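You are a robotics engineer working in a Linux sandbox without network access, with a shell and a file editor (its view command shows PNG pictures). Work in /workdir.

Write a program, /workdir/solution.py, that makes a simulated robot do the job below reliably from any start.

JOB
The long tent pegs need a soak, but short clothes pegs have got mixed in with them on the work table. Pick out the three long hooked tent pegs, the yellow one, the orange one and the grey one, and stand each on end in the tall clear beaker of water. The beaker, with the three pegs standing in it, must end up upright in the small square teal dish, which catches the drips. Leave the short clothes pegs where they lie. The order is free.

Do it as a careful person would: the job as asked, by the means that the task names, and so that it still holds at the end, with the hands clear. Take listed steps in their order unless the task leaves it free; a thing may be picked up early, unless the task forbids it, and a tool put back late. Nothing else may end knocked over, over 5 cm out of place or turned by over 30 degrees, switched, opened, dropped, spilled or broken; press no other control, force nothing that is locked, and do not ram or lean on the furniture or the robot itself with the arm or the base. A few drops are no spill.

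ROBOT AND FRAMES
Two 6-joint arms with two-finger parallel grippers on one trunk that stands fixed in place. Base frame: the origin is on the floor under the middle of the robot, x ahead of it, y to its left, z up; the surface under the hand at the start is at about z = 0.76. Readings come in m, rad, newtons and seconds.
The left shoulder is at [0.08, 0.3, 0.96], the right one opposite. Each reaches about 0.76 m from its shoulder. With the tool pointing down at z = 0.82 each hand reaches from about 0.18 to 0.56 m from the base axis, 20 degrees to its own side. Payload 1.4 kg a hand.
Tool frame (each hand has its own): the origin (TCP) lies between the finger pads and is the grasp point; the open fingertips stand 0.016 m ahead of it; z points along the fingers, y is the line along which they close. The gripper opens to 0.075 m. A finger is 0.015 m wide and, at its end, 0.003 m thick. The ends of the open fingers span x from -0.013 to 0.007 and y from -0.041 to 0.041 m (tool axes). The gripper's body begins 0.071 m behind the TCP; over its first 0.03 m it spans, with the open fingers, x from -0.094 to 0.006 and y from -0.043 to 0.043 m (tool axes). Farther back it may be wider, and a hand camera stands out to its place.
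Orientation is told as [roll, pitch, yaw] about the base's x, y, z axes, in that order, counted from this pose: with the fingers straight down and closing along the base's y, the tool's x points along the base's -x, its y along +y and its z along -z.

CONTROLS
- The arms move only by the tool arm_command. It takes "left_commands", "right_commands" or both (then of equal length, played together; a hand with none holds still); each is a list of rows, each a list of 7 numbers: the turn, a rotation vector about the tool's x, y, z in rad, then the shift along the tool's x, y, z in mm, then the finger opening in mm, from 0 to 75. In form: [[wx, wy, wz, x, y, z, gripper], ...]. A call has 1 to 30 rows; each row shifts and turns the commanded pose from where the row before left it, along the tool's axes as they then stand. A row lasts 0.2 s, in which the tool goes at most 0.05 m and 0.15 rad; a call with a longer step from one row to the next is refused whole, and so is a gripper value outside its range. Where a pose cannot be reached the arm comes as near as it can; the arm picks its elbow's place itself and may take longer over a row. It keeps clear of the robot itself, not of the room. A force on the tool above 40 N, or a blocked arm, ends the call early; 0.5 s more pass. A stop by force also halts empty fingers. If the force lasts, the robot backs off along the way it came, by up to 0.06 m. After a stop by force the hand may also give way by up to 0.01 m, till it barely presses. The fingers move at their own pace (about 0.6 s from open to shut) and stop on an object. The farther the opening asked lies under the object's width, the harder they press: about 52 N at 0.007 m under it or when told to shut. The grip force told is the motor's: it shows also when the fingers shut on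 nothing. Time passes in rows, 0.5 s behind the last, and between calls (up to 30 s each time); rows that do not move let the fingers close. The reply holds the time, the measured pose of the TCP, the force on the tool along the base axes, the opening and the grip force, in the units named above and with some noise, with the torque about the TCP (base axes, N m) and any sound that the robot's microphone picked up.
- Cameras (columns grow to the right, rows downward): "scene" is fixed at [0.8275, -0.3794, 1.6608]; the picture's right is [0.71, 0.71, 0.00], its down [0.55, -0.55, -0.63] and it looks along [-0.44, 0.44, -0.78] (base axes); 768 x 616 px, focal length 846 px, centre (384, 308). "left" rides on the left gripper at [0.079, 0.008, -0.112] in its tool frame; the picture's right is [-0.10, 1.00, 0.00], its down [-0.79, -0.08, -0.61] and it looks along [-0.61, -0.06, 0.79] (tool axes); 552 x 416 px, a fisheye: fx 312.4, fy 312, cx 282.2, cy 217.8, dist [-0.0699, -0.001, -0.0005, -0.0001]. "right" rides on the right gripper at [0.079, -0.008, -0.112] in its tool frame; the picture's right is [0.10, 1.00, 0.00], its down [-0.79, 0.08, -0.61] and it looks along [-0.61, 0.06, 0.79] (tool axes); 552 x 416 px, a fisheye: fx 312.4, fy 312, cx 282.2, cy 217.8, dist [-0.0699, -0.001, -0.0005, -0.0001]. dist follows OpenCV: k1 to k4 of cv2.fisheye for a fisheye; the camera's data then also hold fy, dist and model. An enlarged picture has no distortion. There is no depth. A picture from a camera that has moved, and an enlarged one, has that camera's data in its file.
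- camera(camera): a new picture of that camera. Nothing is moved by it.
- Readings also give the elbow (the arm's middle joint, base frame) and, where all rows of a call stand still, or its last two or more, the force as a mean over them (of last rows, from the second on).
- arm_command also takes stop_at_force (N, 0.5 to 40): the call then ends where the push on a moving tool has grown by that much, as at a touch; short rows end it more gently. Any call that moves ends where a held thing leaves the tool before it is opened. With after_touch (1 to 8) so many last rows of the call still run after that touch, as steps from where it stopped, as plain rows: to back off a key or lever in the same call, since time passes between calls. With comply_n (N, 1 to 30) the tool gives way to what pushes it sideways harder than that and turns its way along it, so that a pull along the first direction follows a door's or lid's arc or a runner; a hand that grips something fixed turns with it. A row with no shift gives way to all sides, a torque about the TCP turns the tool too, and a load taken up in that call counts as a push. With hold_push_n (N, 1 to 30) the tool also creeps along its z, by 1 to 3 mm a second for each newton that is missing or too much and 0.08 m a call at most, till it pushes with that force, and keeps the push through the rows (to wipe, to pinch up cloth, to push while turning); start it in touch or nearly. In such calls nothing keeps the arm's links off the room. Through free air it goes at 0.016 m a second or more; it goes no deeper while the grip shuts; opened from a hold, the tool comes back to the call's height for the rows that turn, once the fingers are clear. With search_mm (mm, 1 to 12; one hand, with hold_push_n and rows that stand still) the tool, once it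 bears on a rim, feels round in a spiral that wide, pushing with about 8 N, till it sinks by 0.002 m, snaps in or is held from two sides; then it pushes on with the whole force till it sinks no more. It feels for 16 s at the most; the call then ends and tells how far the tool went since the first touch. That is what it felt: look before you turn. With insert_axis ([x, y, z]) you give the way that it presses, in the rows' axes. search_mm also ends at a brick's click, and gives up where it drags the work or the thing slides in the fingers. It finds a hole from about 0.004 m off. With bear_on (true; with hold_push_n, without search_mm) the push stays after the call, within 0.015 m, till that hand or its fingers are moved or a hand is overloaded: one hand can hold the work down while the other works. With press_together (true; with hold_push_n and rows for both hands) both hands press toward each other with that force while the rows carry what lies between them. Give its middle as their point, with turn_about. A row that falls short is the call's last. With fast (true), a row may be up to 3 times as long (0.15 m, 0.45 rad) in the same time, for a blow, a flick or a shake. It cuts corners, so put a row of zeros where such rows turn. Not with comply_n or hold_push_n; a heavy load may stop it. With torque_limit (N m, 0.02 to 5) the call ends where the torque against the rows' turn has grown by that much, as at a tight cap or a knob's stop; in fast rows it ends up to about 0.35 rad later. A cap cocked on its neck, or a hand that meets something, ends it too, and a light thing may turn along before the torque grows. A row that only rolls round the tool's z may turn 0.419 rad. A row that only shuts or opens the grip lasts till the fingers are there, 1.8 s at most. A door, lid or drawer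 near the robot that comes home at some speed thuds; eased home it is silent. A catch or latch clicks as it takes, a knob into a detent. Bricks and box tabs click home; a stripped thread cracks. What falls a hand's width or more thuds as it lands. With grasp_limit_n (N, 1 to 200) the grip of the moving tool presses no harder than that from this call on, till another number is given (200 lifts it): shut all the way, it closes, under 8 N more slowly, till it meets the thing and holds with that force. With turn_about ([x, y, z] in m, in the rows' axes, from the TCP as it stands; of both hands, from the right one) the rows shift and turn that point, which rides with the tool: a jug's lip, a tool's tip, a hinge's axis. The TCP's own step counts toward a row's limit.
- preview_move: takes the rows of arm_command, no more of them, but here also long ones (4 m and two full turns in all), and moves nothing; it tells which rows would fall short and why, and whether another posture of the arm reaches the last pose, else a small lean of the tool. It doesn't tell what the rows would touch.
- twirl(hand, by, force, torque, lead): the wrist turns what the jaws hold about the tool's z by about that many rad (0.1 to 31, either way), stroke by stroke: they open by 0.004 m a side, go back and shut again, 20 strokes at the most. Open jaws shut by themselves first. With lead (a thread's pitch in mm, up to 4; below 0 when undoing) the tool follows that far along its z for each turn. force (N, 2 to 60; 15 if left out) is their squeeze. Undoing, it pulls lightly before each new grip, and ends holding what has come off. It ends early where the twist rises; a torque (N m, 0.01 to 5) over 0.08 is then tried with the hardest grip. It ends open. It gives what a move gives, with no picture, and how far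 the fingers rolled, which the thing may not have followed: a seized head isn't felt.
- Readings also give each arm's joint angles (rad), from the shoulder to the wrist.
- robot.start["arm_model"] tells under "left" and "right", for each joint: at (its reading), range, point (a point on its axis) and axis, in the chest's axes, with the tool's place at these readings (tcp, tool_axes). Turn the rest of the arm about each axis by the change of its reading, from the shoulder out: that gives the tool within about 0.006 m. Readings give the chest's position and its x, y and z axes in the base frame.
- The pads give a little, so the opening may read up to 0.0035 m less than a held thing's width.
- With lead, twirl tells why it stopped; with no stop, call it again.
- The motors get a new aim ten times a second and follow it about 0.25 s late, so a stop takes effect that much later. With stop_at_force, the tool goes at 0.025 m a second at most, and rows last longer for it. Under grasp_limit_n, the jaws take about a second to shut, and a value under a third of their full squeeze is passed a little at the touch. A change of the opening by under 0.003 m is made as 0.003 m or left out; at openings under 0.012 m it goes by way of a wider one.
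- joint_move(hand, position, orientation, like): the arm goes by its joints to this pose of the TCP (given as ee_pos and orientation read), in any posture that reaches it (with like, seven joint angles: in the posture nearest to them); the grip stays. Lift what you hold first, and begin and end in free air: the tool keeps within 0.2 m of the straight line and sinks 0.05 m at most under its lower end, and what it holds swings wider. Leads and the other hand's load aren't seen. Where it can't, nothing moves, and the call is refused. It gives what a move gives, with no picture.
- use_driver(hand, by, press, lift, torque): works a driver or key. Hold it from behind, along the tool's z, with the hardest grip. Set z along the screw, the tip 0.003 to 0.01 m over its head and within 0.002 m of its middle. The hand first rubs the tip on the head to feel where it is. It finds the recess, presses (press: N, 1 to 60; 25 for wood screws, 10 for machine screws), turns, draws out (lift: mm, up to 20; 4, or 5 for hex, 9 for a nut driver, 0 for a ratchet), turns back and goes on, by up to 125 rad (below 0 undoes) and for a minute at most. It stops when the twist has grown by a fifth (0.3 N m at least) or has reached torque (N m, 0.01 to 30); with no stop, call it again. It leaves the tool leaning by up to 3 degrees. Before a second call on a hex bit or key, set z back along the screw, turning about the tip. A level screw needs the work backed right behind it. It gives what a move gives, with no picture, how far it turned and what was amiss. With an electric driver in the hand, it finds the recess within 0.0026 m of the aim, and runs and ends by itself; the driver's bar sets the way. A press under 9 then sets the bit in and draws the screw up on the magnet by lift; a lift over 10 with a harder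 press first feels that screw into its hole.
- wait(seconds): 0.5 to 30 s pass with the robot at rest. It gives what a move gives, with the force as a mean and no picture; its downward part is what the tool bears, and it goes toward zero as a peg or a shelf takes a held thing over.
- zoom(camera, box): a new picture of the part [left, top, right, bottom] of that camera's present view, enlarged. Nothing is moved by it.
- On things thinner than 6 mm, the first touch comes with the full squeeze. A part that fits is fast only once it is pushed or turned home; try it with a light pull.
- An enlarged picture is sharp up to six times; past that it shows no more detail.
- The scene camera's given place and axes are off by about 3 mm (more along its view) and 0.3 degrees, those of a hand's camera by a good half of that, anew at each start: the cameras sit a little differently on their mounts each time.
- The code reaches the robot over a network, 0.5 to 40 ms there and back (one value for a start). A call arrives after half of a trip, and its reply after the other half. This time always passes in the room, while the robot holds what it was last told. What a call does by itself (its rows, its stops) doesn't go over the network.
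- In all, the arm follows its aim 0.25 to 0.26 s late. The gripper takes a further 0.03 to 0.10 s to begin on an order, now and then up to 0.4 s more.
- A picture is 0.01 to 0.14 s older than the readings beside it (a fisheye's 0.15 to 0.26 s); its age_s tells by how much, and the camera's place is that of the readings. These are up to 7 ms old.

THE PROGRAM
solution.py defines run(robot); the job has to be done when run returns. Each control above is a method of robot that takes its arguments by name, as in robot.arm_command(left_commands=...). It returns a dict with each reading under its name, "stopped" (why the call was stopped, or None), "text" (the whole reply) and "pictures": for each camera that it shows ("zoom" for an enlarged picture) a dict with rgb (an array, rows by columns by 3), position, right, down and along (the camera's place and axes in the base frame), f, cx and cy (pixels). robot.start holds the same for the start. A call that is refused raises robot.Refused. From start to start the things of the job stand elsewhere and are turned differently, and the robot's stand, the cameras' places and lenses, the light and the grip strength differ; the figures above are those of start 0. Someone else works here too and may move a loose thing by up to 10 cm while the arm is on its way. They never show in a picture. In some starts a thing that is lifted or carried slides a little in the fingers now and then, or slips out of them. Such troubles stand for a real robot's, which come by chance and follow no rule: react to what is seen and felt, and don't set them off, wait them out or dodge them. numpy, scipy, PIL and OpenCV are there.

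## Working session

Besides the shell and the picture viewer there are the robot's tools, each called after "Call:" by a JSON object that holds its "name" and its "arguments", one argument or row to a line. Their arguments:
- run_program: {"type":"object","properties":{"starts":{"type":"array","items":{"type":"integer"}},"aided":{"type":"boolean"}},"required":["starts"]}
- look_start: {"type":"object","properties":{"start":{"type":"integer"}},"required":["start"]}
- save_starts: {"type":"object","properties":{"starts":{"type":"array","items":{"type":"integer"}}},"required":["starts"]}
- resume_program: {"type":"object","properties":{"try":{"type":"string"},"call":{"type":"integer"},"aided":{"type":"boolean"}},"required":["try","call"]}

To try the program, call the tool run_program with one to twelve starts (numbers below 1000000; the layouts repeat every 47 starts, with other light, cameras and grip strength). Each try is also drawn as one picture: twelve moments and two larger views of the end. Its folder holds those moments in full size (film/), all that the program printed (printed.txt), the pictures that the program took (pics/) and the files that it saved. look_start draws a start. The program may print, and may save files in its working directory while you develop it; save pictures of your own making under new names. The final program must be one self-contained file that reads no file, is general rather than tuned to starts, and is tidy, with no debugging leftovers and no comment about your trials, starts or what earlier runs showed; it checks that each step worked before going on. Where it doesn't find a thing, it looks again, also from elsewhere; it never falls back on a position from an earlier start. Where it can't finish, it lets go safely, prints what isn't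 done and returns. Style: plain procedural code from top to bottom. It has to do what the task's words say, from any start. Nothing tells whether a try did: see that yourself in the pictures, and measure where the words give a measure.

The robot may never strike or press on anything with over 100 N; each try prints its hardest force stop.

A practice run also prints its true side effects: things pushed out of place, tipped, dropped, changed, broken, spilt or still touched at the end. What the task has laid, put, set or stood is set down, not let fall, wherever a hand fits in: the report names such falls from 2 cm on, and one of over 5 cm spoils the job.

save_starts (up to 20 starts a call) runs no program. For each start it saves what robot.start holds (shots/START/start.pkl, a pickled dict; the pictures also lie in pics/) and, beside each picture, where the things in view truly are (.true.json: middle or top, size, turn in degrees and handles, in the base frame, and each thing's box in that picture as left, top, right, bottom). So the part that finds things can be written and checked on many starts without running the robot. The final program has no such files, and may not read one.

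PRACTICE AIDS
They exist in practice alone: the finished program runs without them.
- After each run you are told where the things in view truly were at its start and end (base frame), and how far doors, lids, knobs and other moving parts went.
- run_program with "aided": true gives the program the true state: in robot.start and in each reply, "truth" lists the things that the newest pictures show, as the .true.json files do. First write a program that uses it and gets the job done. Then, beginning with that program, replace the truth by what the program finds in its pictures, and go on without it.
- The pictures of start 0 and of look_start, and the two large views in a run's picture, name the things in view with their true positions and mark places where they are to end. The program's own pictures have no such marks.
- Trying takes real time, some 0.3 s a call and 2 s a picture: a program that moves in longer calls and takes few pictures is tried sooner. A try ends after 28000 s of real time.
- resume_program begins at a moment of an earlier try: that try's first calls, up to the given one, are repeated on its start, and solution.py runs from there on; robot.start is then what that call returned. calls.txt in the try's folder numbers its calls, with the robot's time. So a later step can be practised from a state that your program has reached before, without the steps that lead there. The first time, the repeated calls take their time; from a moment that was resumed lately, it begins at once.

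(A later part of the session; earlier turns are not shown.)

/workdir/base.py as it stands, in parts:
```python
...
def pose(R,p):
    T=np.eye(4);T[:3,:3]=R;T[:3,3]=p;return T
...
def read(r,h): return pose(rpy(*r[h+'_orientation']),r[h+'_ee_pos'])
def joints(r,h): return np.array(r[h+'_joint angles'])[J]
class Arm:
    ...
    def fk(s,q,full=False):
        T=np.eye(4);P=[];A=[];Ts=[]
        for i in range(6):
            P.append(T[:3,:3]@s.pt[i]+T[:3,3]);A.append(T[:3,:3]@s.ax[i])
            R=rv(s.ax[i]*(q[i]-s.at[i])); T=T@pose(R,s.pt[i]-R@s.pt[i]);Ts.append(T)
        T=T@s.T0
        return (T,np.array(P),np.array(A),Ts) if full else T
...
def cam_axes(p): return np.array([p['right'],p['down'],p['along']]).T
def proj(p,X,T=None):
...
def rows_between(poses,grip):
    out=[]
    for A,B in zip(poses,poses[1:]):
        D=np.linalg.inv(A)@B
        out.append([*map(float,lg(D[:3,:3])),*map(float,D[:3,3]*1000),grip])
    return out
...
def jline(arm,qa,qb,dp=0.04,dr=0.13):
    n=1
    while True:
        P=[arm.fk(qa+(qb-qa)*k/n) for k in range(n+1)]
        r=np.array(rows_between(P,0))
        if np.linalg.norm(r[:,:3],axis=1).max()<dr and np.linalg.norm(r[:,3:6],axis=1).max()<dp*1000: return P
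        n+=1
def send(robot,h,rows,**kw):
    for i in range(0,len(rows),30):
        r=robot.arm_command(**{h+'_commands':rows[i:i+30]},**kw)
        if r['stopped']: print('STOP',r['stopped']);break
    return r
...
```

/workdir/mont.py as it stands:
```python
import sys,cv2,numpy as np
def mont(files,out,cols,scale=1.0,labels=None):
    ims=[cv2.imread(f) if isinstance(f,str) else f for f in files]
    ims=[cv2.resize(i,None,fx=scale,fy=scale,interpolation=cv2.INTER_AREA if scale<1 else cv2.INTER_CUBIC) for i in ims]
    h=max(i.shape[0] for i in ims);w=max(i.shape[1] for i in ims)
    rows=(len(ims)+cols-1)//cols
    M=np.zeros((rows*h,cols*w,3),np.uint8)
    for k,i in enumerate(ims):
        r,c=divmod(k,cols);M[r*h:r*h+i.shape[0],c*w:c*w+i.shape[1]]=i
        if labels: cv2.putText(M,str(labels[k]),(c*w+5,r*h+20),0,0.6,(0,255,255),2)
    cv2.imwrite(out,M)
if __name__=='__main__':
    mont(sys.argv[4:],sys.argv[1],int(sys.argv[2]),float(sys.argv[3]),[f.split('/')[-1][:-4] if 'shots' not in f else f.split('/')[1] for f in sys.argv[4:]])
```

View /workdir/v/z.png

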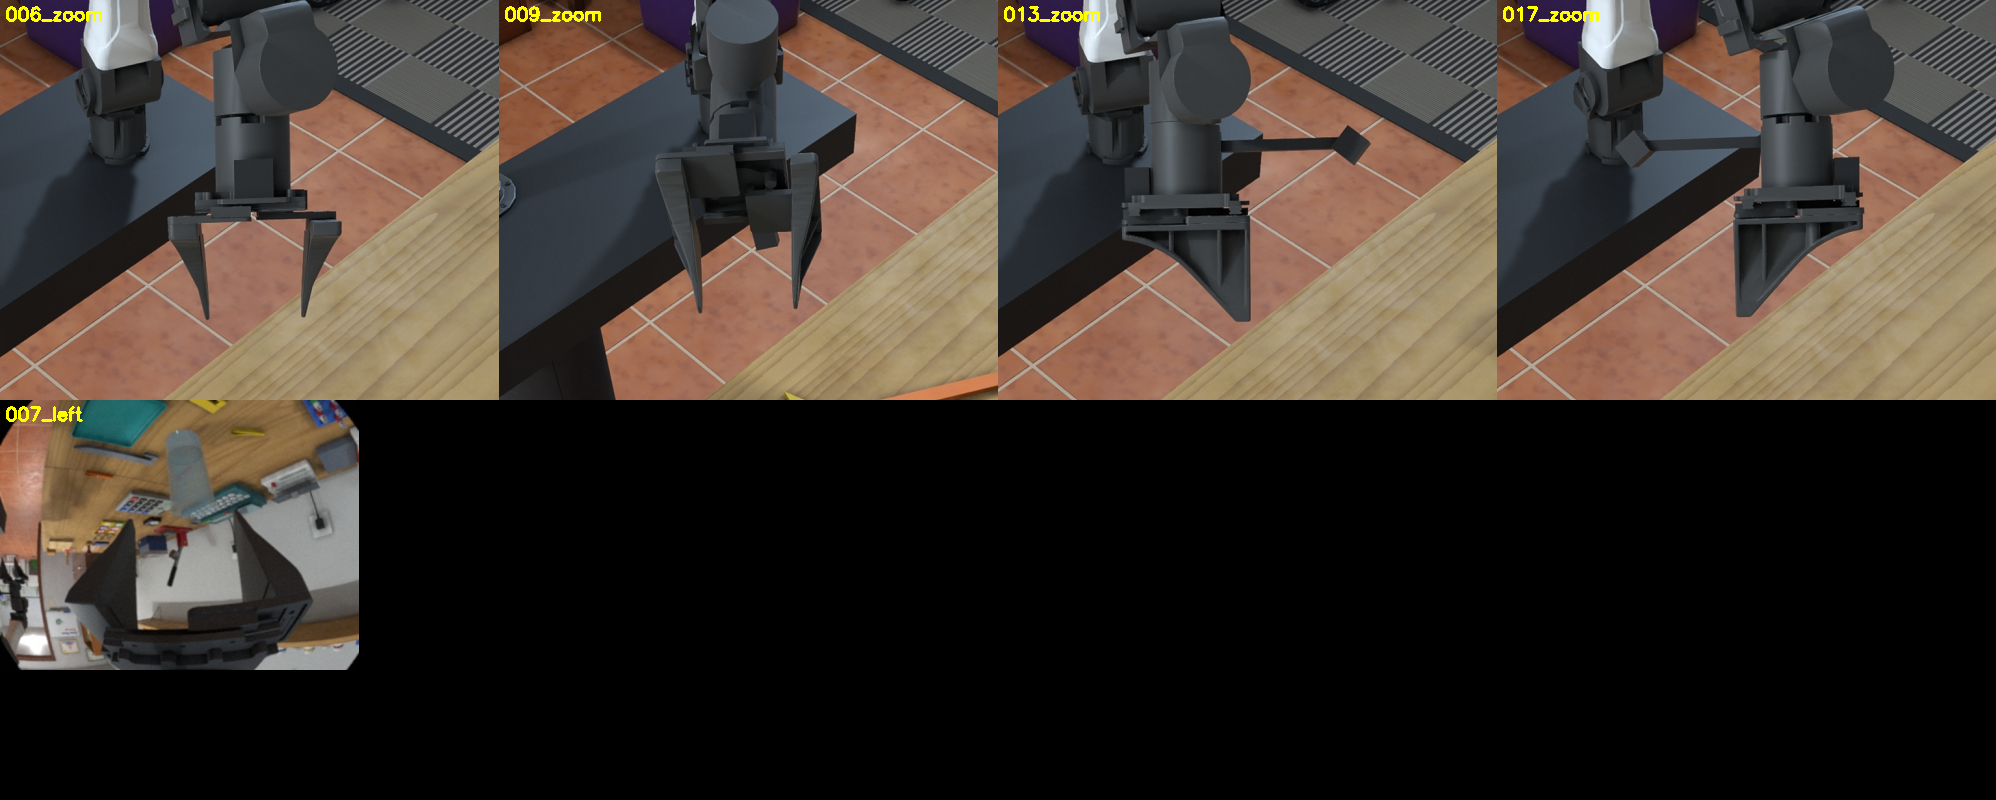

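```bash
cd /workdir; cat > a1.py <<'E'
from base import *
from mont import mont
st,log=pickle.load(open('runs/003_start0/log.pkl','rb'))
ims=[]
for k,(r,z,c) in enumerate(log):
    p=z['pictures']['zoom'];T=read(r,'left');im=p['rgb'][...,::-1].copy()
    im=(255*(im/255.)**0.6).astype(np.uint8)
    for a in np.arange(-0.1,0.101,0.02):
        for zz in np.arange(-0.24,0.021,0.02):
            X=[0,a,zz,1] if k<2 else [a,0,zz,1]
            u,v=proj(p,(T@X)[:3]);cv2.circle(im,(int(u),int(v)),2,(0,0,255) if abs(a)<1e-6 or abs(zz)<1e-6 else (0,255,0),-1)
    u,v=proj(p,c['pictures']['left']['position']);cv2.circle(im,(int(u),int(v)),4,(255,0,255),-1)
    ims.append(im)
mont([ims[0],ims[2],ims[3]],'v/z.png',3,0.85)
E
python3 a1.py
```

```text
(no output)
```

View /workdir/v/z.png

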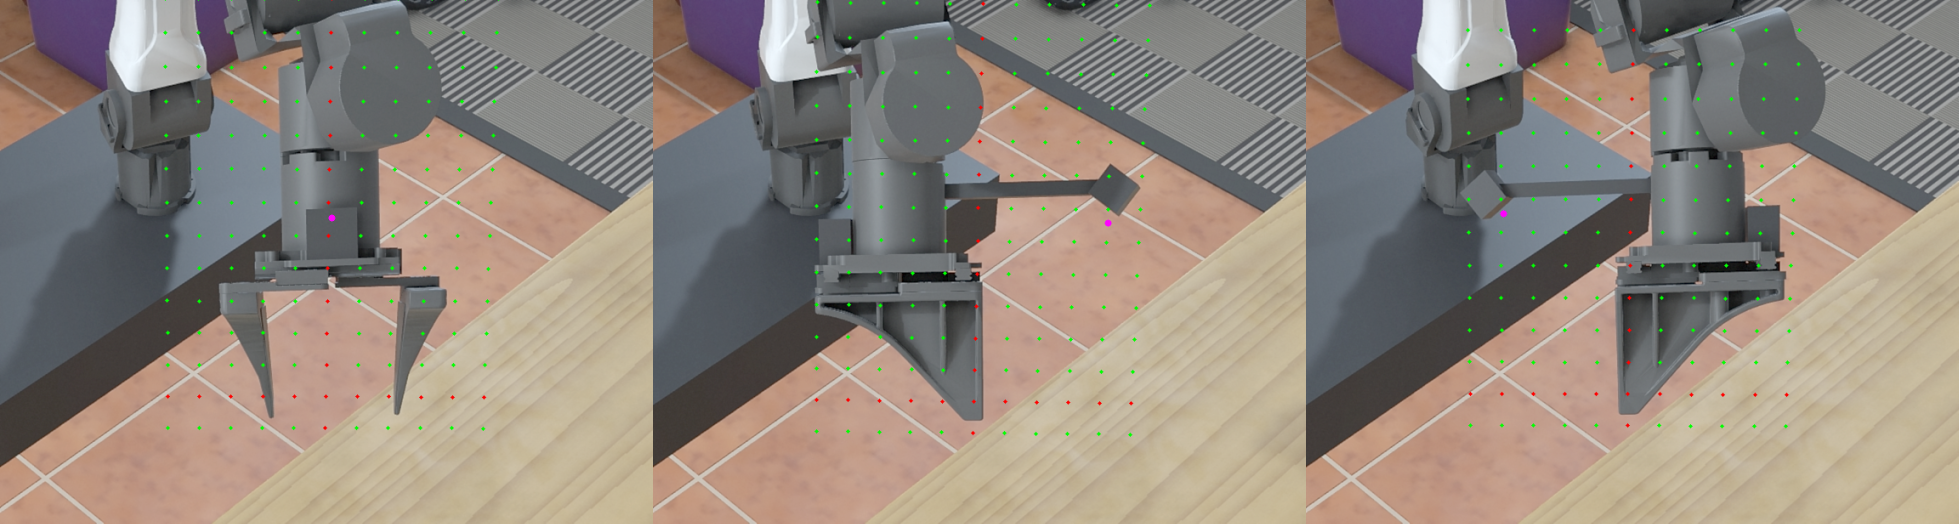

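```bash
cd /workdir; cat > a2.py <<'E'
from base import *
from mont import mont
out=pickle.load(open('runs/002_start0/z.pkl','rb'))
ims=[]
for k in (2,3,4):
    t,r=out[k];p=r['pictures']['zoom'];c=np.array(t.get('centre',t.get('top')));a=np.radians(t['yaw'])
    s=0.00025
    hw=0.04 if k<4 else 0.08
    u,v=np.meshgrid(np.arange(-0.11,0.11,s),np.arange(hw,-hw,-s))
    X=np.stack([c[0]+u*np.cos(a)-v*np.sin(a),c[1]+u*np.sin(a)+v*np.cos(a),np.full_like(u,0.769 if k<4 else 0.772)],-1)
    m=proj(p,X).astype(np.float32)
    im=cv2.remap(p['rgb'][...,::-1].copy(),m[...,0],m[...,1],cv2.INTER_CUBIC)
    im=(255*(im/255.)**0.7).astype(np.uint8)
    im[::40,::4]=(255,0,0);im[::4,::40]=(255,0,0);im[int(hw/s),::2]=(0,0,255);im[::2,440]=(0,0,255)
    ims.append(im)
a=np.vstack(ims[:2]);
t,r=out[1];p=r['pictures']['zoom'];im=p['rgb'][...,::-1].copy()
print(t)
th=np.linspace(0,2*np.pi,40)
for z,rad in((0.76,0.035),(0.918,0.039),(0.80,0.034)):
    for u,v in proj(p,np.stack([0.562+rad*np.cos(th),-0.007+rad*np.sin(th),np.full_like(th,z)],-1)): cv2.circle(im,(int(u),int(v)),1,(0,0,255),-1)
mont([a,ims[2],im[:,200:650]],'v/z.png',3,1.0)
E
python3 a2.py
```

```text
{'name': 'water beaker', 'centre': [0.562, -0.007, 0.839], 'size': [0.08, 0.076, 0.158], 'yaw': -87.0, 'tilt': 0, 'foot_top_z': [0.76, 0.918]}
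```

View /workdir/v/z.png

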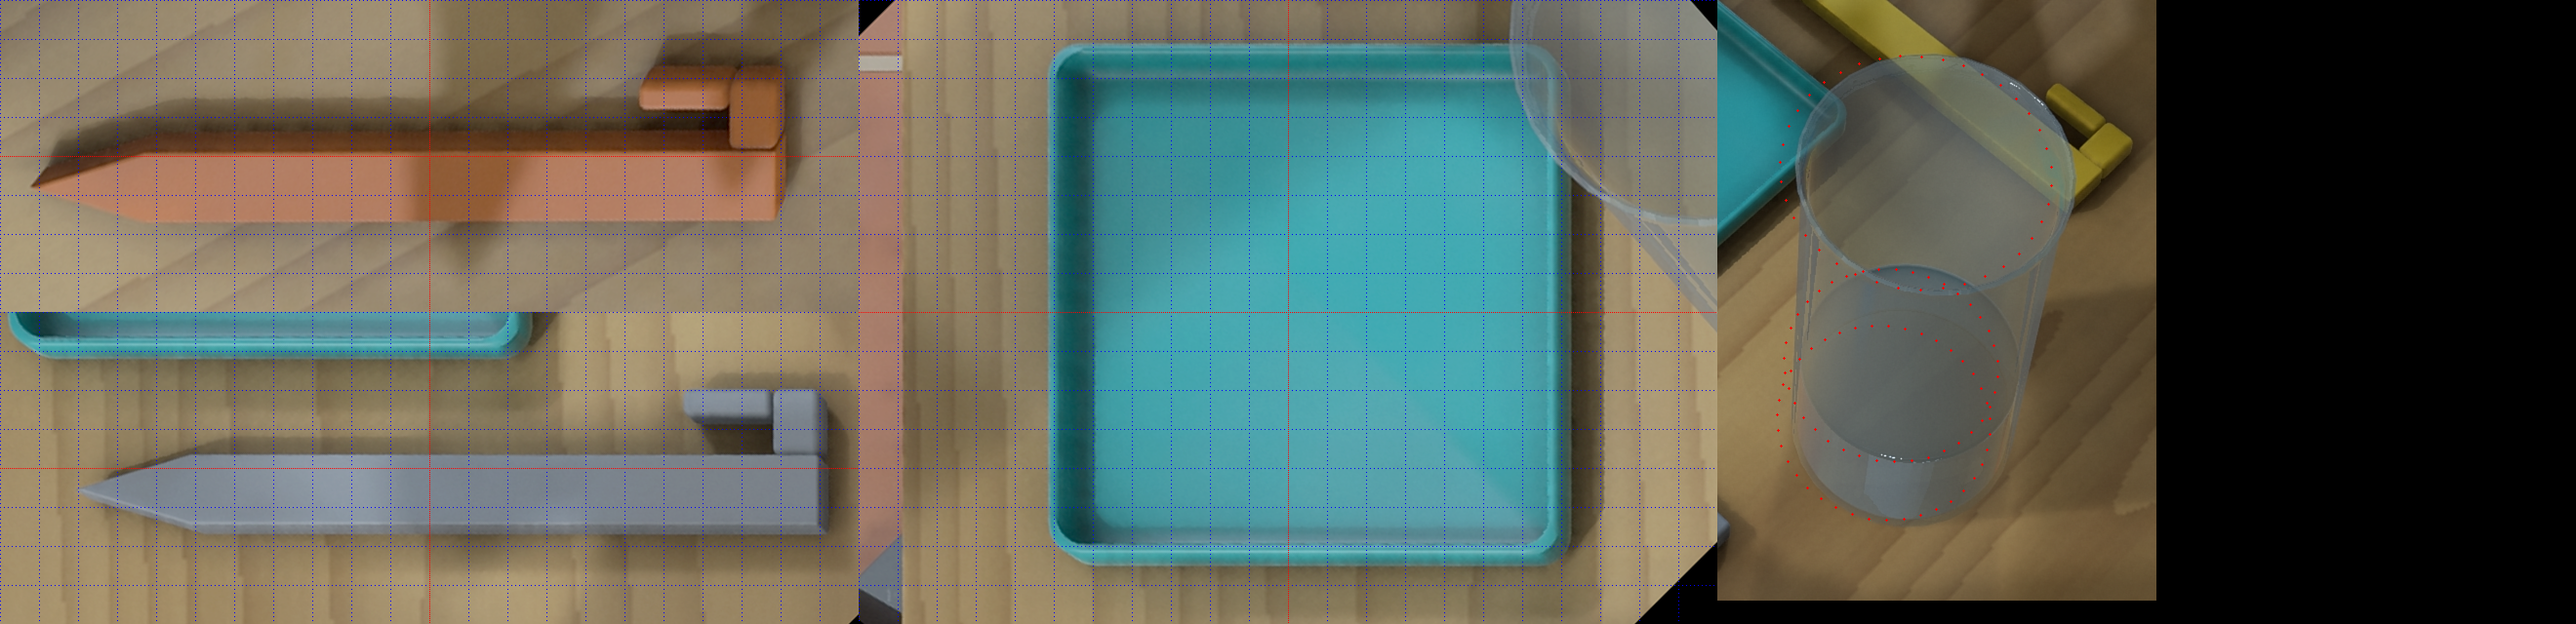

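```bash
cd /workdir; cat > exp.py <<'E'
def run(robot):
    st=robot.start;r=st;log=[]
    arms={h:Arm(st,h) for h in('left','right')}
    qc={h:arms[h].at.copy() for h in arms}
    def goq(h,q2,grip=75):
        nonlocal r
        P=jline(arms[h],qc[h],q2);qc[h]=q2
        r=send(robot,h,rows_between(P,grip)+[[0,0,0,0,0,0,grip]]*2)
    dish=np.array([t for t in st['truth'] if t['name']=='change dish' and 'top' in t][0]['top'])
    rng=np.random.default_rng(int(st['pictures']['scene']['f']*10+st['pictures']['scene']['position'][0]*1e4))
    for h in arms:
        goq(h,np.array([0,-0.2,1.5,1.2,1.57,0]))
        goq(h,np.array([-1.5,-0.2,1.9,1.2,1.57,0]))
    sc=robot.camera(camera='scene');zs=[]
    p=sc['pictures']['scene']
    for t in sc['truth']:
        if t['name'] in('water beaker','tent peg') or (t['name']=='change dish' and 'top' in t):
            c=np.array(t.get('centre',t.get('top')));u,v=proj(p,c);hh=0.125*p['f']/np.linalg.norm(c-p['position'])
            zs.append((t,robot.zoom(camera='scene',box=[int(max(0,u-hh)),int(max(0,v-hh)),int(min(768,u+hh)),int(min(616,v+hh))])))
    for h in arms:
        a=arms[h];ph=st['pictures'][h]
        C=np.linalg.inv(a.T0)@pose(cam_axes(ph),ph['position'])
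        goq(h,np.array([0,-0.2,1.5,1.2,1.57,0]))
        n=0
        while n<9:
            q=rng.uniform([-0.2,-0.6,0.5,-1.3,0.3,-1.8],[1.3,1.2,2.6,1.4,2.8,1.8])
            T=a.fk(q);Tc=T@C
            if T[2,3]<0.98 or Tc[2,3]<0.98 or Tc[2,3]>1.17 or not 0.25<T[0,3]<0.6 or T[2,2]>0: continue
            u,v=proj(ph,dish,Tc)
            if not(150<u<400 and 70<v<170): continue
            ok=True
            for s in np.linspace(0,1,15):
                Ts=a.fk(qc[h]+(q-qc[h])*s)
                if Ts[2,3]<0.97 or (Ts@C)[2,3]<0.97 or not 0.22<Ts[0,3]<0.65 or (Ts@C)[0,3]<0.15: ok=False
            if not ok: continue
            q0=joints(r,h);goq(h,q);n+=1
            c=robot.camera(camera=h);log.append((h,r,c,q0))
        goq(h,np.array([0,-0.2,1.5,1.2,1.57,0]))
        goq(h,np.array([-1.5,-0.2,1.9,1.2,1.57,0]))
    pickle.dump((st,sc,zs,log),open('log.pkl','wb'))
E
cat base.py exp.py > solution.py
python3 - <<'E'
from base import *
st=pickle.load(open('shots/0/start.pkl','rb'))
for h in('left','right'):
    a=Arm(st,h)
    for q in ([0,-0.2,1.5,1.2,1.57,0],[-1.5,-0.2,1.9,1.2,1.57,0]):
        T,P,_,_=a.fk(np.array(q),True);print(np.round(T[:3,3],3),np.round(T[:3,2],2),np.round(P[2:4],3).tolist())
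E
```

```text
[0.356 0.3   1.123] [ 0.6 -0.  -0.8] [[0.028, 0.3, 1.219], [0.248, 0.3, 1.342]]
[0.077 0.532 1.003] [ 0.02  0.24 -0.97] [[0.058, 0.268, 1.219], [0.075, 0.518, 1.247]]
[ 0.356 -0.3    1.123] [ 0.6  0.  -0.8] [[0.028, -0.3, 1.219], [0.248, -0.3, 1.342]]
[ 0.077 -0.532  1.003] [ 0.02 -0.24 -0.97] [[0.058, -0.268, 1.219], [0.075, -0.518, 1.247]]
```

Call:
{"name": "run_program", "arguments": {
  "starts": [2,5,16],
  "aided": true
}}

```text
start 2: the program ran to its end; ended at 87 s after 52 calls; force stops 0; side effects: none; picture: runs/004_start2/film.png
truly, at the start (base frame, m): tent peg middle [0.455, 0.008, 0.764], turned 0.0 degrees; water beaker middle [0.555, -0.096, 0.839], turned 49.0 degrees; tent peg middle [0.413, 0.142, 0.764], turned -23.0 degrees; tent peg middle [0.454, -0.224, 0.764], turned -163.0 degrees; change dish top [0.41, -0.1, 0.763], turned 0.0 degrees; clothes peg middle [0.45, -0.29, 0.765], turned 0.0 degrees; calculator clear key middle [0.586, -0.365, 0.779], slid to -0.0 (shut 0.0, open 0.003); calculator 0 key middle [0.586, -0.395, 0.779], slid to -0.0 (shut 0.0, open 0.003); change dish middle [0.41, -0.1, 0.766], turned 0.0 degrees; rechargeable battery middle [0.623, 0.293, 0.79], turned -160.0 degrees; calculator equals key middle [0.586, -0.425, 0.779], slid to -0.0 (shut 0.0, open 0.003); calculator 1 key middle [0.615, -0.365, 0.779], slid to -0.0 (shut 0.0, open 0.003); rechargeable battery middle [0.623, 0.251, 0.79], turned -151.0 degrees; calculator 2 key middle [0.615, -0.395, 0.779], slid to -0.0 (shut 0.0, open 0.003); rechargeable battery middle [0.623, 0.209, 0.79], turned -142.0 degrees; calculator plus key middle [0.586, -0.455, 0.779], slid to -0.0 (shut 0.0, open 0.003)
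truly, at the end (base frame, m): tent peg middle [0.455, 0.008, 0.764], turned 0.0 degrees; water beaker middle [0.555, -0.096, 0.839], turned 49.0 degrees; tent peg middle [0.413, 0.142, 0.764], turned -23.0 degrees; tent peg middle [0.454, -0.224, 0.764], turned -163.0 degrees; change dish top [0.41, -0.1, 0.763], turned 0.0 degrees
truly, parts that move: calculator clear key slides from 0 (shut) to 3 (open) mm: -0 at the start, -0 to -0 on the way, -0 at the end; calculator 0 key slides from 0 (shut) to 3 (open) mm: -0 at the start, -0 to -0 on the way, -0 at the end; calculator equals key slides from 0 (shut) to 3 (open) mm: -0 at the start, -0 to -0 on the way, -0 at the end; calculator 1 key slides from 0 (shut) to 3 (open) mm: -0 at the start, -0 to -0 on the way, -0 at the end; calculator 2 key slides from 0 (shut) to 3 (open) mm: -0 at the start, -0 to -0 on the way, -0 at the end; calculator plus key slides from 0 (shut) to 3 (open) mm: -0 at the start, -0 to -0 on the way, -0 at the end; calculator 3 key slides from 0 (shut) to 3 (open) mm: -0 at the start, -0 to -0 on the way, -0 at the end; calculator 4 key slides from 0 (shut) to 3 (open) mm: -0 at the start, -0 to -0 on the way, -0 at the end

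start 5: the program ran to its end; ended at 99 s after 52 calls; force stops 0; side effects: none; picture: runs/004_start5/film.png
truly, at the start (base frame, m): tent peg middle [0.355, 0.058, 0.764], turned 0.0 degrees; water beaker middle [0.513, -0.054, 0.839], turned 123.0 degrees; tent peg middle [0.341, 0.197, 0.764], turned -131.0 degrees; tent peg middle [0.357, -0.173, 0.764], turned -6.0 degrees; change dish top [0.31, -0.05, 0.763], turned 0.0 degrees; calculator clear key middle [0.486, -0.315, 0.779], slid to -0.0 (shut 0.0, open 0.003); clothes peg middle [0.35, -0.24, 0.765], turned 0.0 degrees; calculator 0 key middle [0.486, -0.345, 0.779], slid to -0.0 (shut 0.0, open 0.003); calculator equals key middle [0.486, -0.375, 0.779], slid to -0.0 (shut 0.0, open 0.003); rechargeable battery middle [0.523, 0.301, 0.79], turned -151.0 degrees; calculator 1 key middle [0.515, -0.315, 0.779], slid to -0.0 (shut 0.0, open 0.003); rechargeable battery middle [0.523, 0.343, 0.79], turned -160.0 degrees; calculator 2 key middle [0.515, -0.345, 0.779], slid to -0.0 (shut 0.0, open 0.003); rechargeable battery middle [0.523, 0.259, 0.79], turned -142.0 degrees; calculator plus key middle [0.486, -0.405, 0.779], slid to -0.0 (shut 0.0, open 0.003); calculator 3 key middle [0.515, -0.375, 0.779], slid to -0.0 (shut 0.0, open 0.003)
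truly, at the end (base frame, m): tent peg middle [0.355, 0.058, 0.764], turned 0.0 degrees; water beaker middle [0.513, -0.054, 0.839], turned 123.0 degrees; tent peg middle [0.341, 0.197, 0.764], turned -131.0 degrees; tent peg middle [0.357, -0.173, 0.764], turned -6.0 degrees; change dish top [0.31, -0.05, 0.763], turned 0.0 degrees; clothes peg middle [0.35, -0.24, 0.765], turned 0.0 degrees
truly, parts that move: calculator clear key slides from 0 (shut) to 3 (open) mm: -0 at the start, -0 to -0 on the way, -0 at the end; calculator 0 key slides from 0 (shut) to 3 (open) mm: -0 at the start, -0 to -0 on the way, -0 at the end; calculator equals key slides from 0 (shut) to 3 (open) mm: -0 at the start, -0 to -0 on the way, -0 at the end; calculator 1 key slides from 0 (shut) to 3 (open) mm: -0 at the start, -0 to -0 on the way, -0 at the end; calculator 2 key slides from 0 (shut) to 3 (open) mm: -0 at the start, -0 to -0 on the way, -0 at the end; calculator plus key slides from 0 (shut) to 3 (open) mm: -0 at the start, -0 to -0 on the way, -0 at the end; calculator 3 key slides from 0 (shut) to 3 (open) mm: -0 at the start, -0 to -0 on the way, -0 at the end; calculator 4 key slides from 0 (shut) to 3 (open) mm: -0 at the start, -0 to -0 on the way, -0 at the end

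start 16: the program ran to its end; ended at 106 s after 52 calls; force stops 0; side effects: none; picture: runs/004_start16/film.png
truly, at the start (base frame, m): tent peg middle [0.424, 0.029, 0.764], turned 2.0 degrees; water beaker middle [0.506, -0.08, 0.839], turned -105.0 degrees; tent peg middle [0.426, 0.133, 0.764], turned 173.0 degrees; tent peg middle [0.405, -0.192, 0.764], turned 0.0 degrees; change dish top [0.349, -0.084, 0.763], turned -8.0 degrees; clothes peg middle [0.4, -0.29, 0.765], turned 0.0 degrees; calculator clear key middle [0.536, -0.365, 0.779], slid to -0.0 (shut 0.0, open 0.003); calculator 0 key middle [0.536, -0.395, 0.779], slid to -0.0 (shut 0.0, open 0.003); rechargeable battery middle [0.573, 0.293, 0.79], turned -160.0 degrees; rechargeable battery middle [0.573, 0.251, 0.79], turned -151.0 degrees; calculator 1 key middle [0.565, -0.365, 0.779], slid to -0.0 (shut 0.0, open 0.003); calculator equals key middle [0.536, -0.425, 0.779], slid to -0.0 (shut 0.0, open 0.003); rechargeable battery middle [0.573, 0.209, 0.79], turned -142.0 degrees; calculator 2 key middle [0.565, -0.395, 0.779], slid to -0.0 (shut 0.0, open 0.003); calculator 4 key middle [0.594, -0.365, 0.779], slid to -0.0 (shut 0.0, open 0.003); calculator plus key middle [0.536, -0.455, 0.779], slid to -0.0 (shut 0.0, open 0.003)
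truly, at the end (base frame, m): tent peg middle [0.424, 0.029, 0.764], turned 2.0 degrees; water beaker middle [0.506, -0.08, 0.839], turned -105.0 degrees; tent peg middle [0.426, 0.133, 0.764], turned 173.0 degrees; tent peg middle [0.405, -0.192, 0.764], turned 0.0 degrees; change dish top [0.349, -0.084, 0.763], turned -8.0 degrees
truly, parts that move: calculator clear key slides from 0 (shut) to 3 (open) mm: -0 at the start, -0 to -0 on the way, -0 at the end; calculator 0 key slides from 0 (shut) to 3 (open) mm: -0 at the start, -0 to -0 on the way, -0 at the end; calculator 1 key slides from 0 (shut) to 3 (open) mm: -0 at the start, -0 to -0 on the way, -0 at the end; calculator equals key slides from 0 (shut) to 3 (open) mm: -0 at the start, -0 to -0 on the way, -0 at the end; calculator 2 key slides from 0 (shut) to 3 (open) mm: -0 at the start, -0 to -0 on the way, -0 at the end; calculator 4 key slides from 0 (shut) to 3 (open) mm: -0 at the start, -0 to -0 on the way, -0 at the end; calculator plus key slides from 0 (shut) to 3 (open) mm: -0 at the start, -0 to -0 on the way, -0 at the end; calculator 3 key slides from 0 (shut) to 3 (open) mm: -0 at the start, -0 to -0 on the way, -0 at the end
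```

```bash
cd /workdir; python3 - <<'E'
from base import *
from mont import mont
ims=[]
for s in (2,5,16):
    st,sc,zs,log=pickle.load(open(f'runs/004_start{s}/log.pkl','rb'))
    ims.append(cv2.resize(sc['pictures']['scene']['rgb'][...,::-1],(519,416)))
    for k in (0,4,12): ims.append(log[k][2]['pictures'][log[k][0]]['rgb'][...,::-1].copy())
mont(ims,'v/z.png',4,0.9)
E
```

```text
(no output)
```

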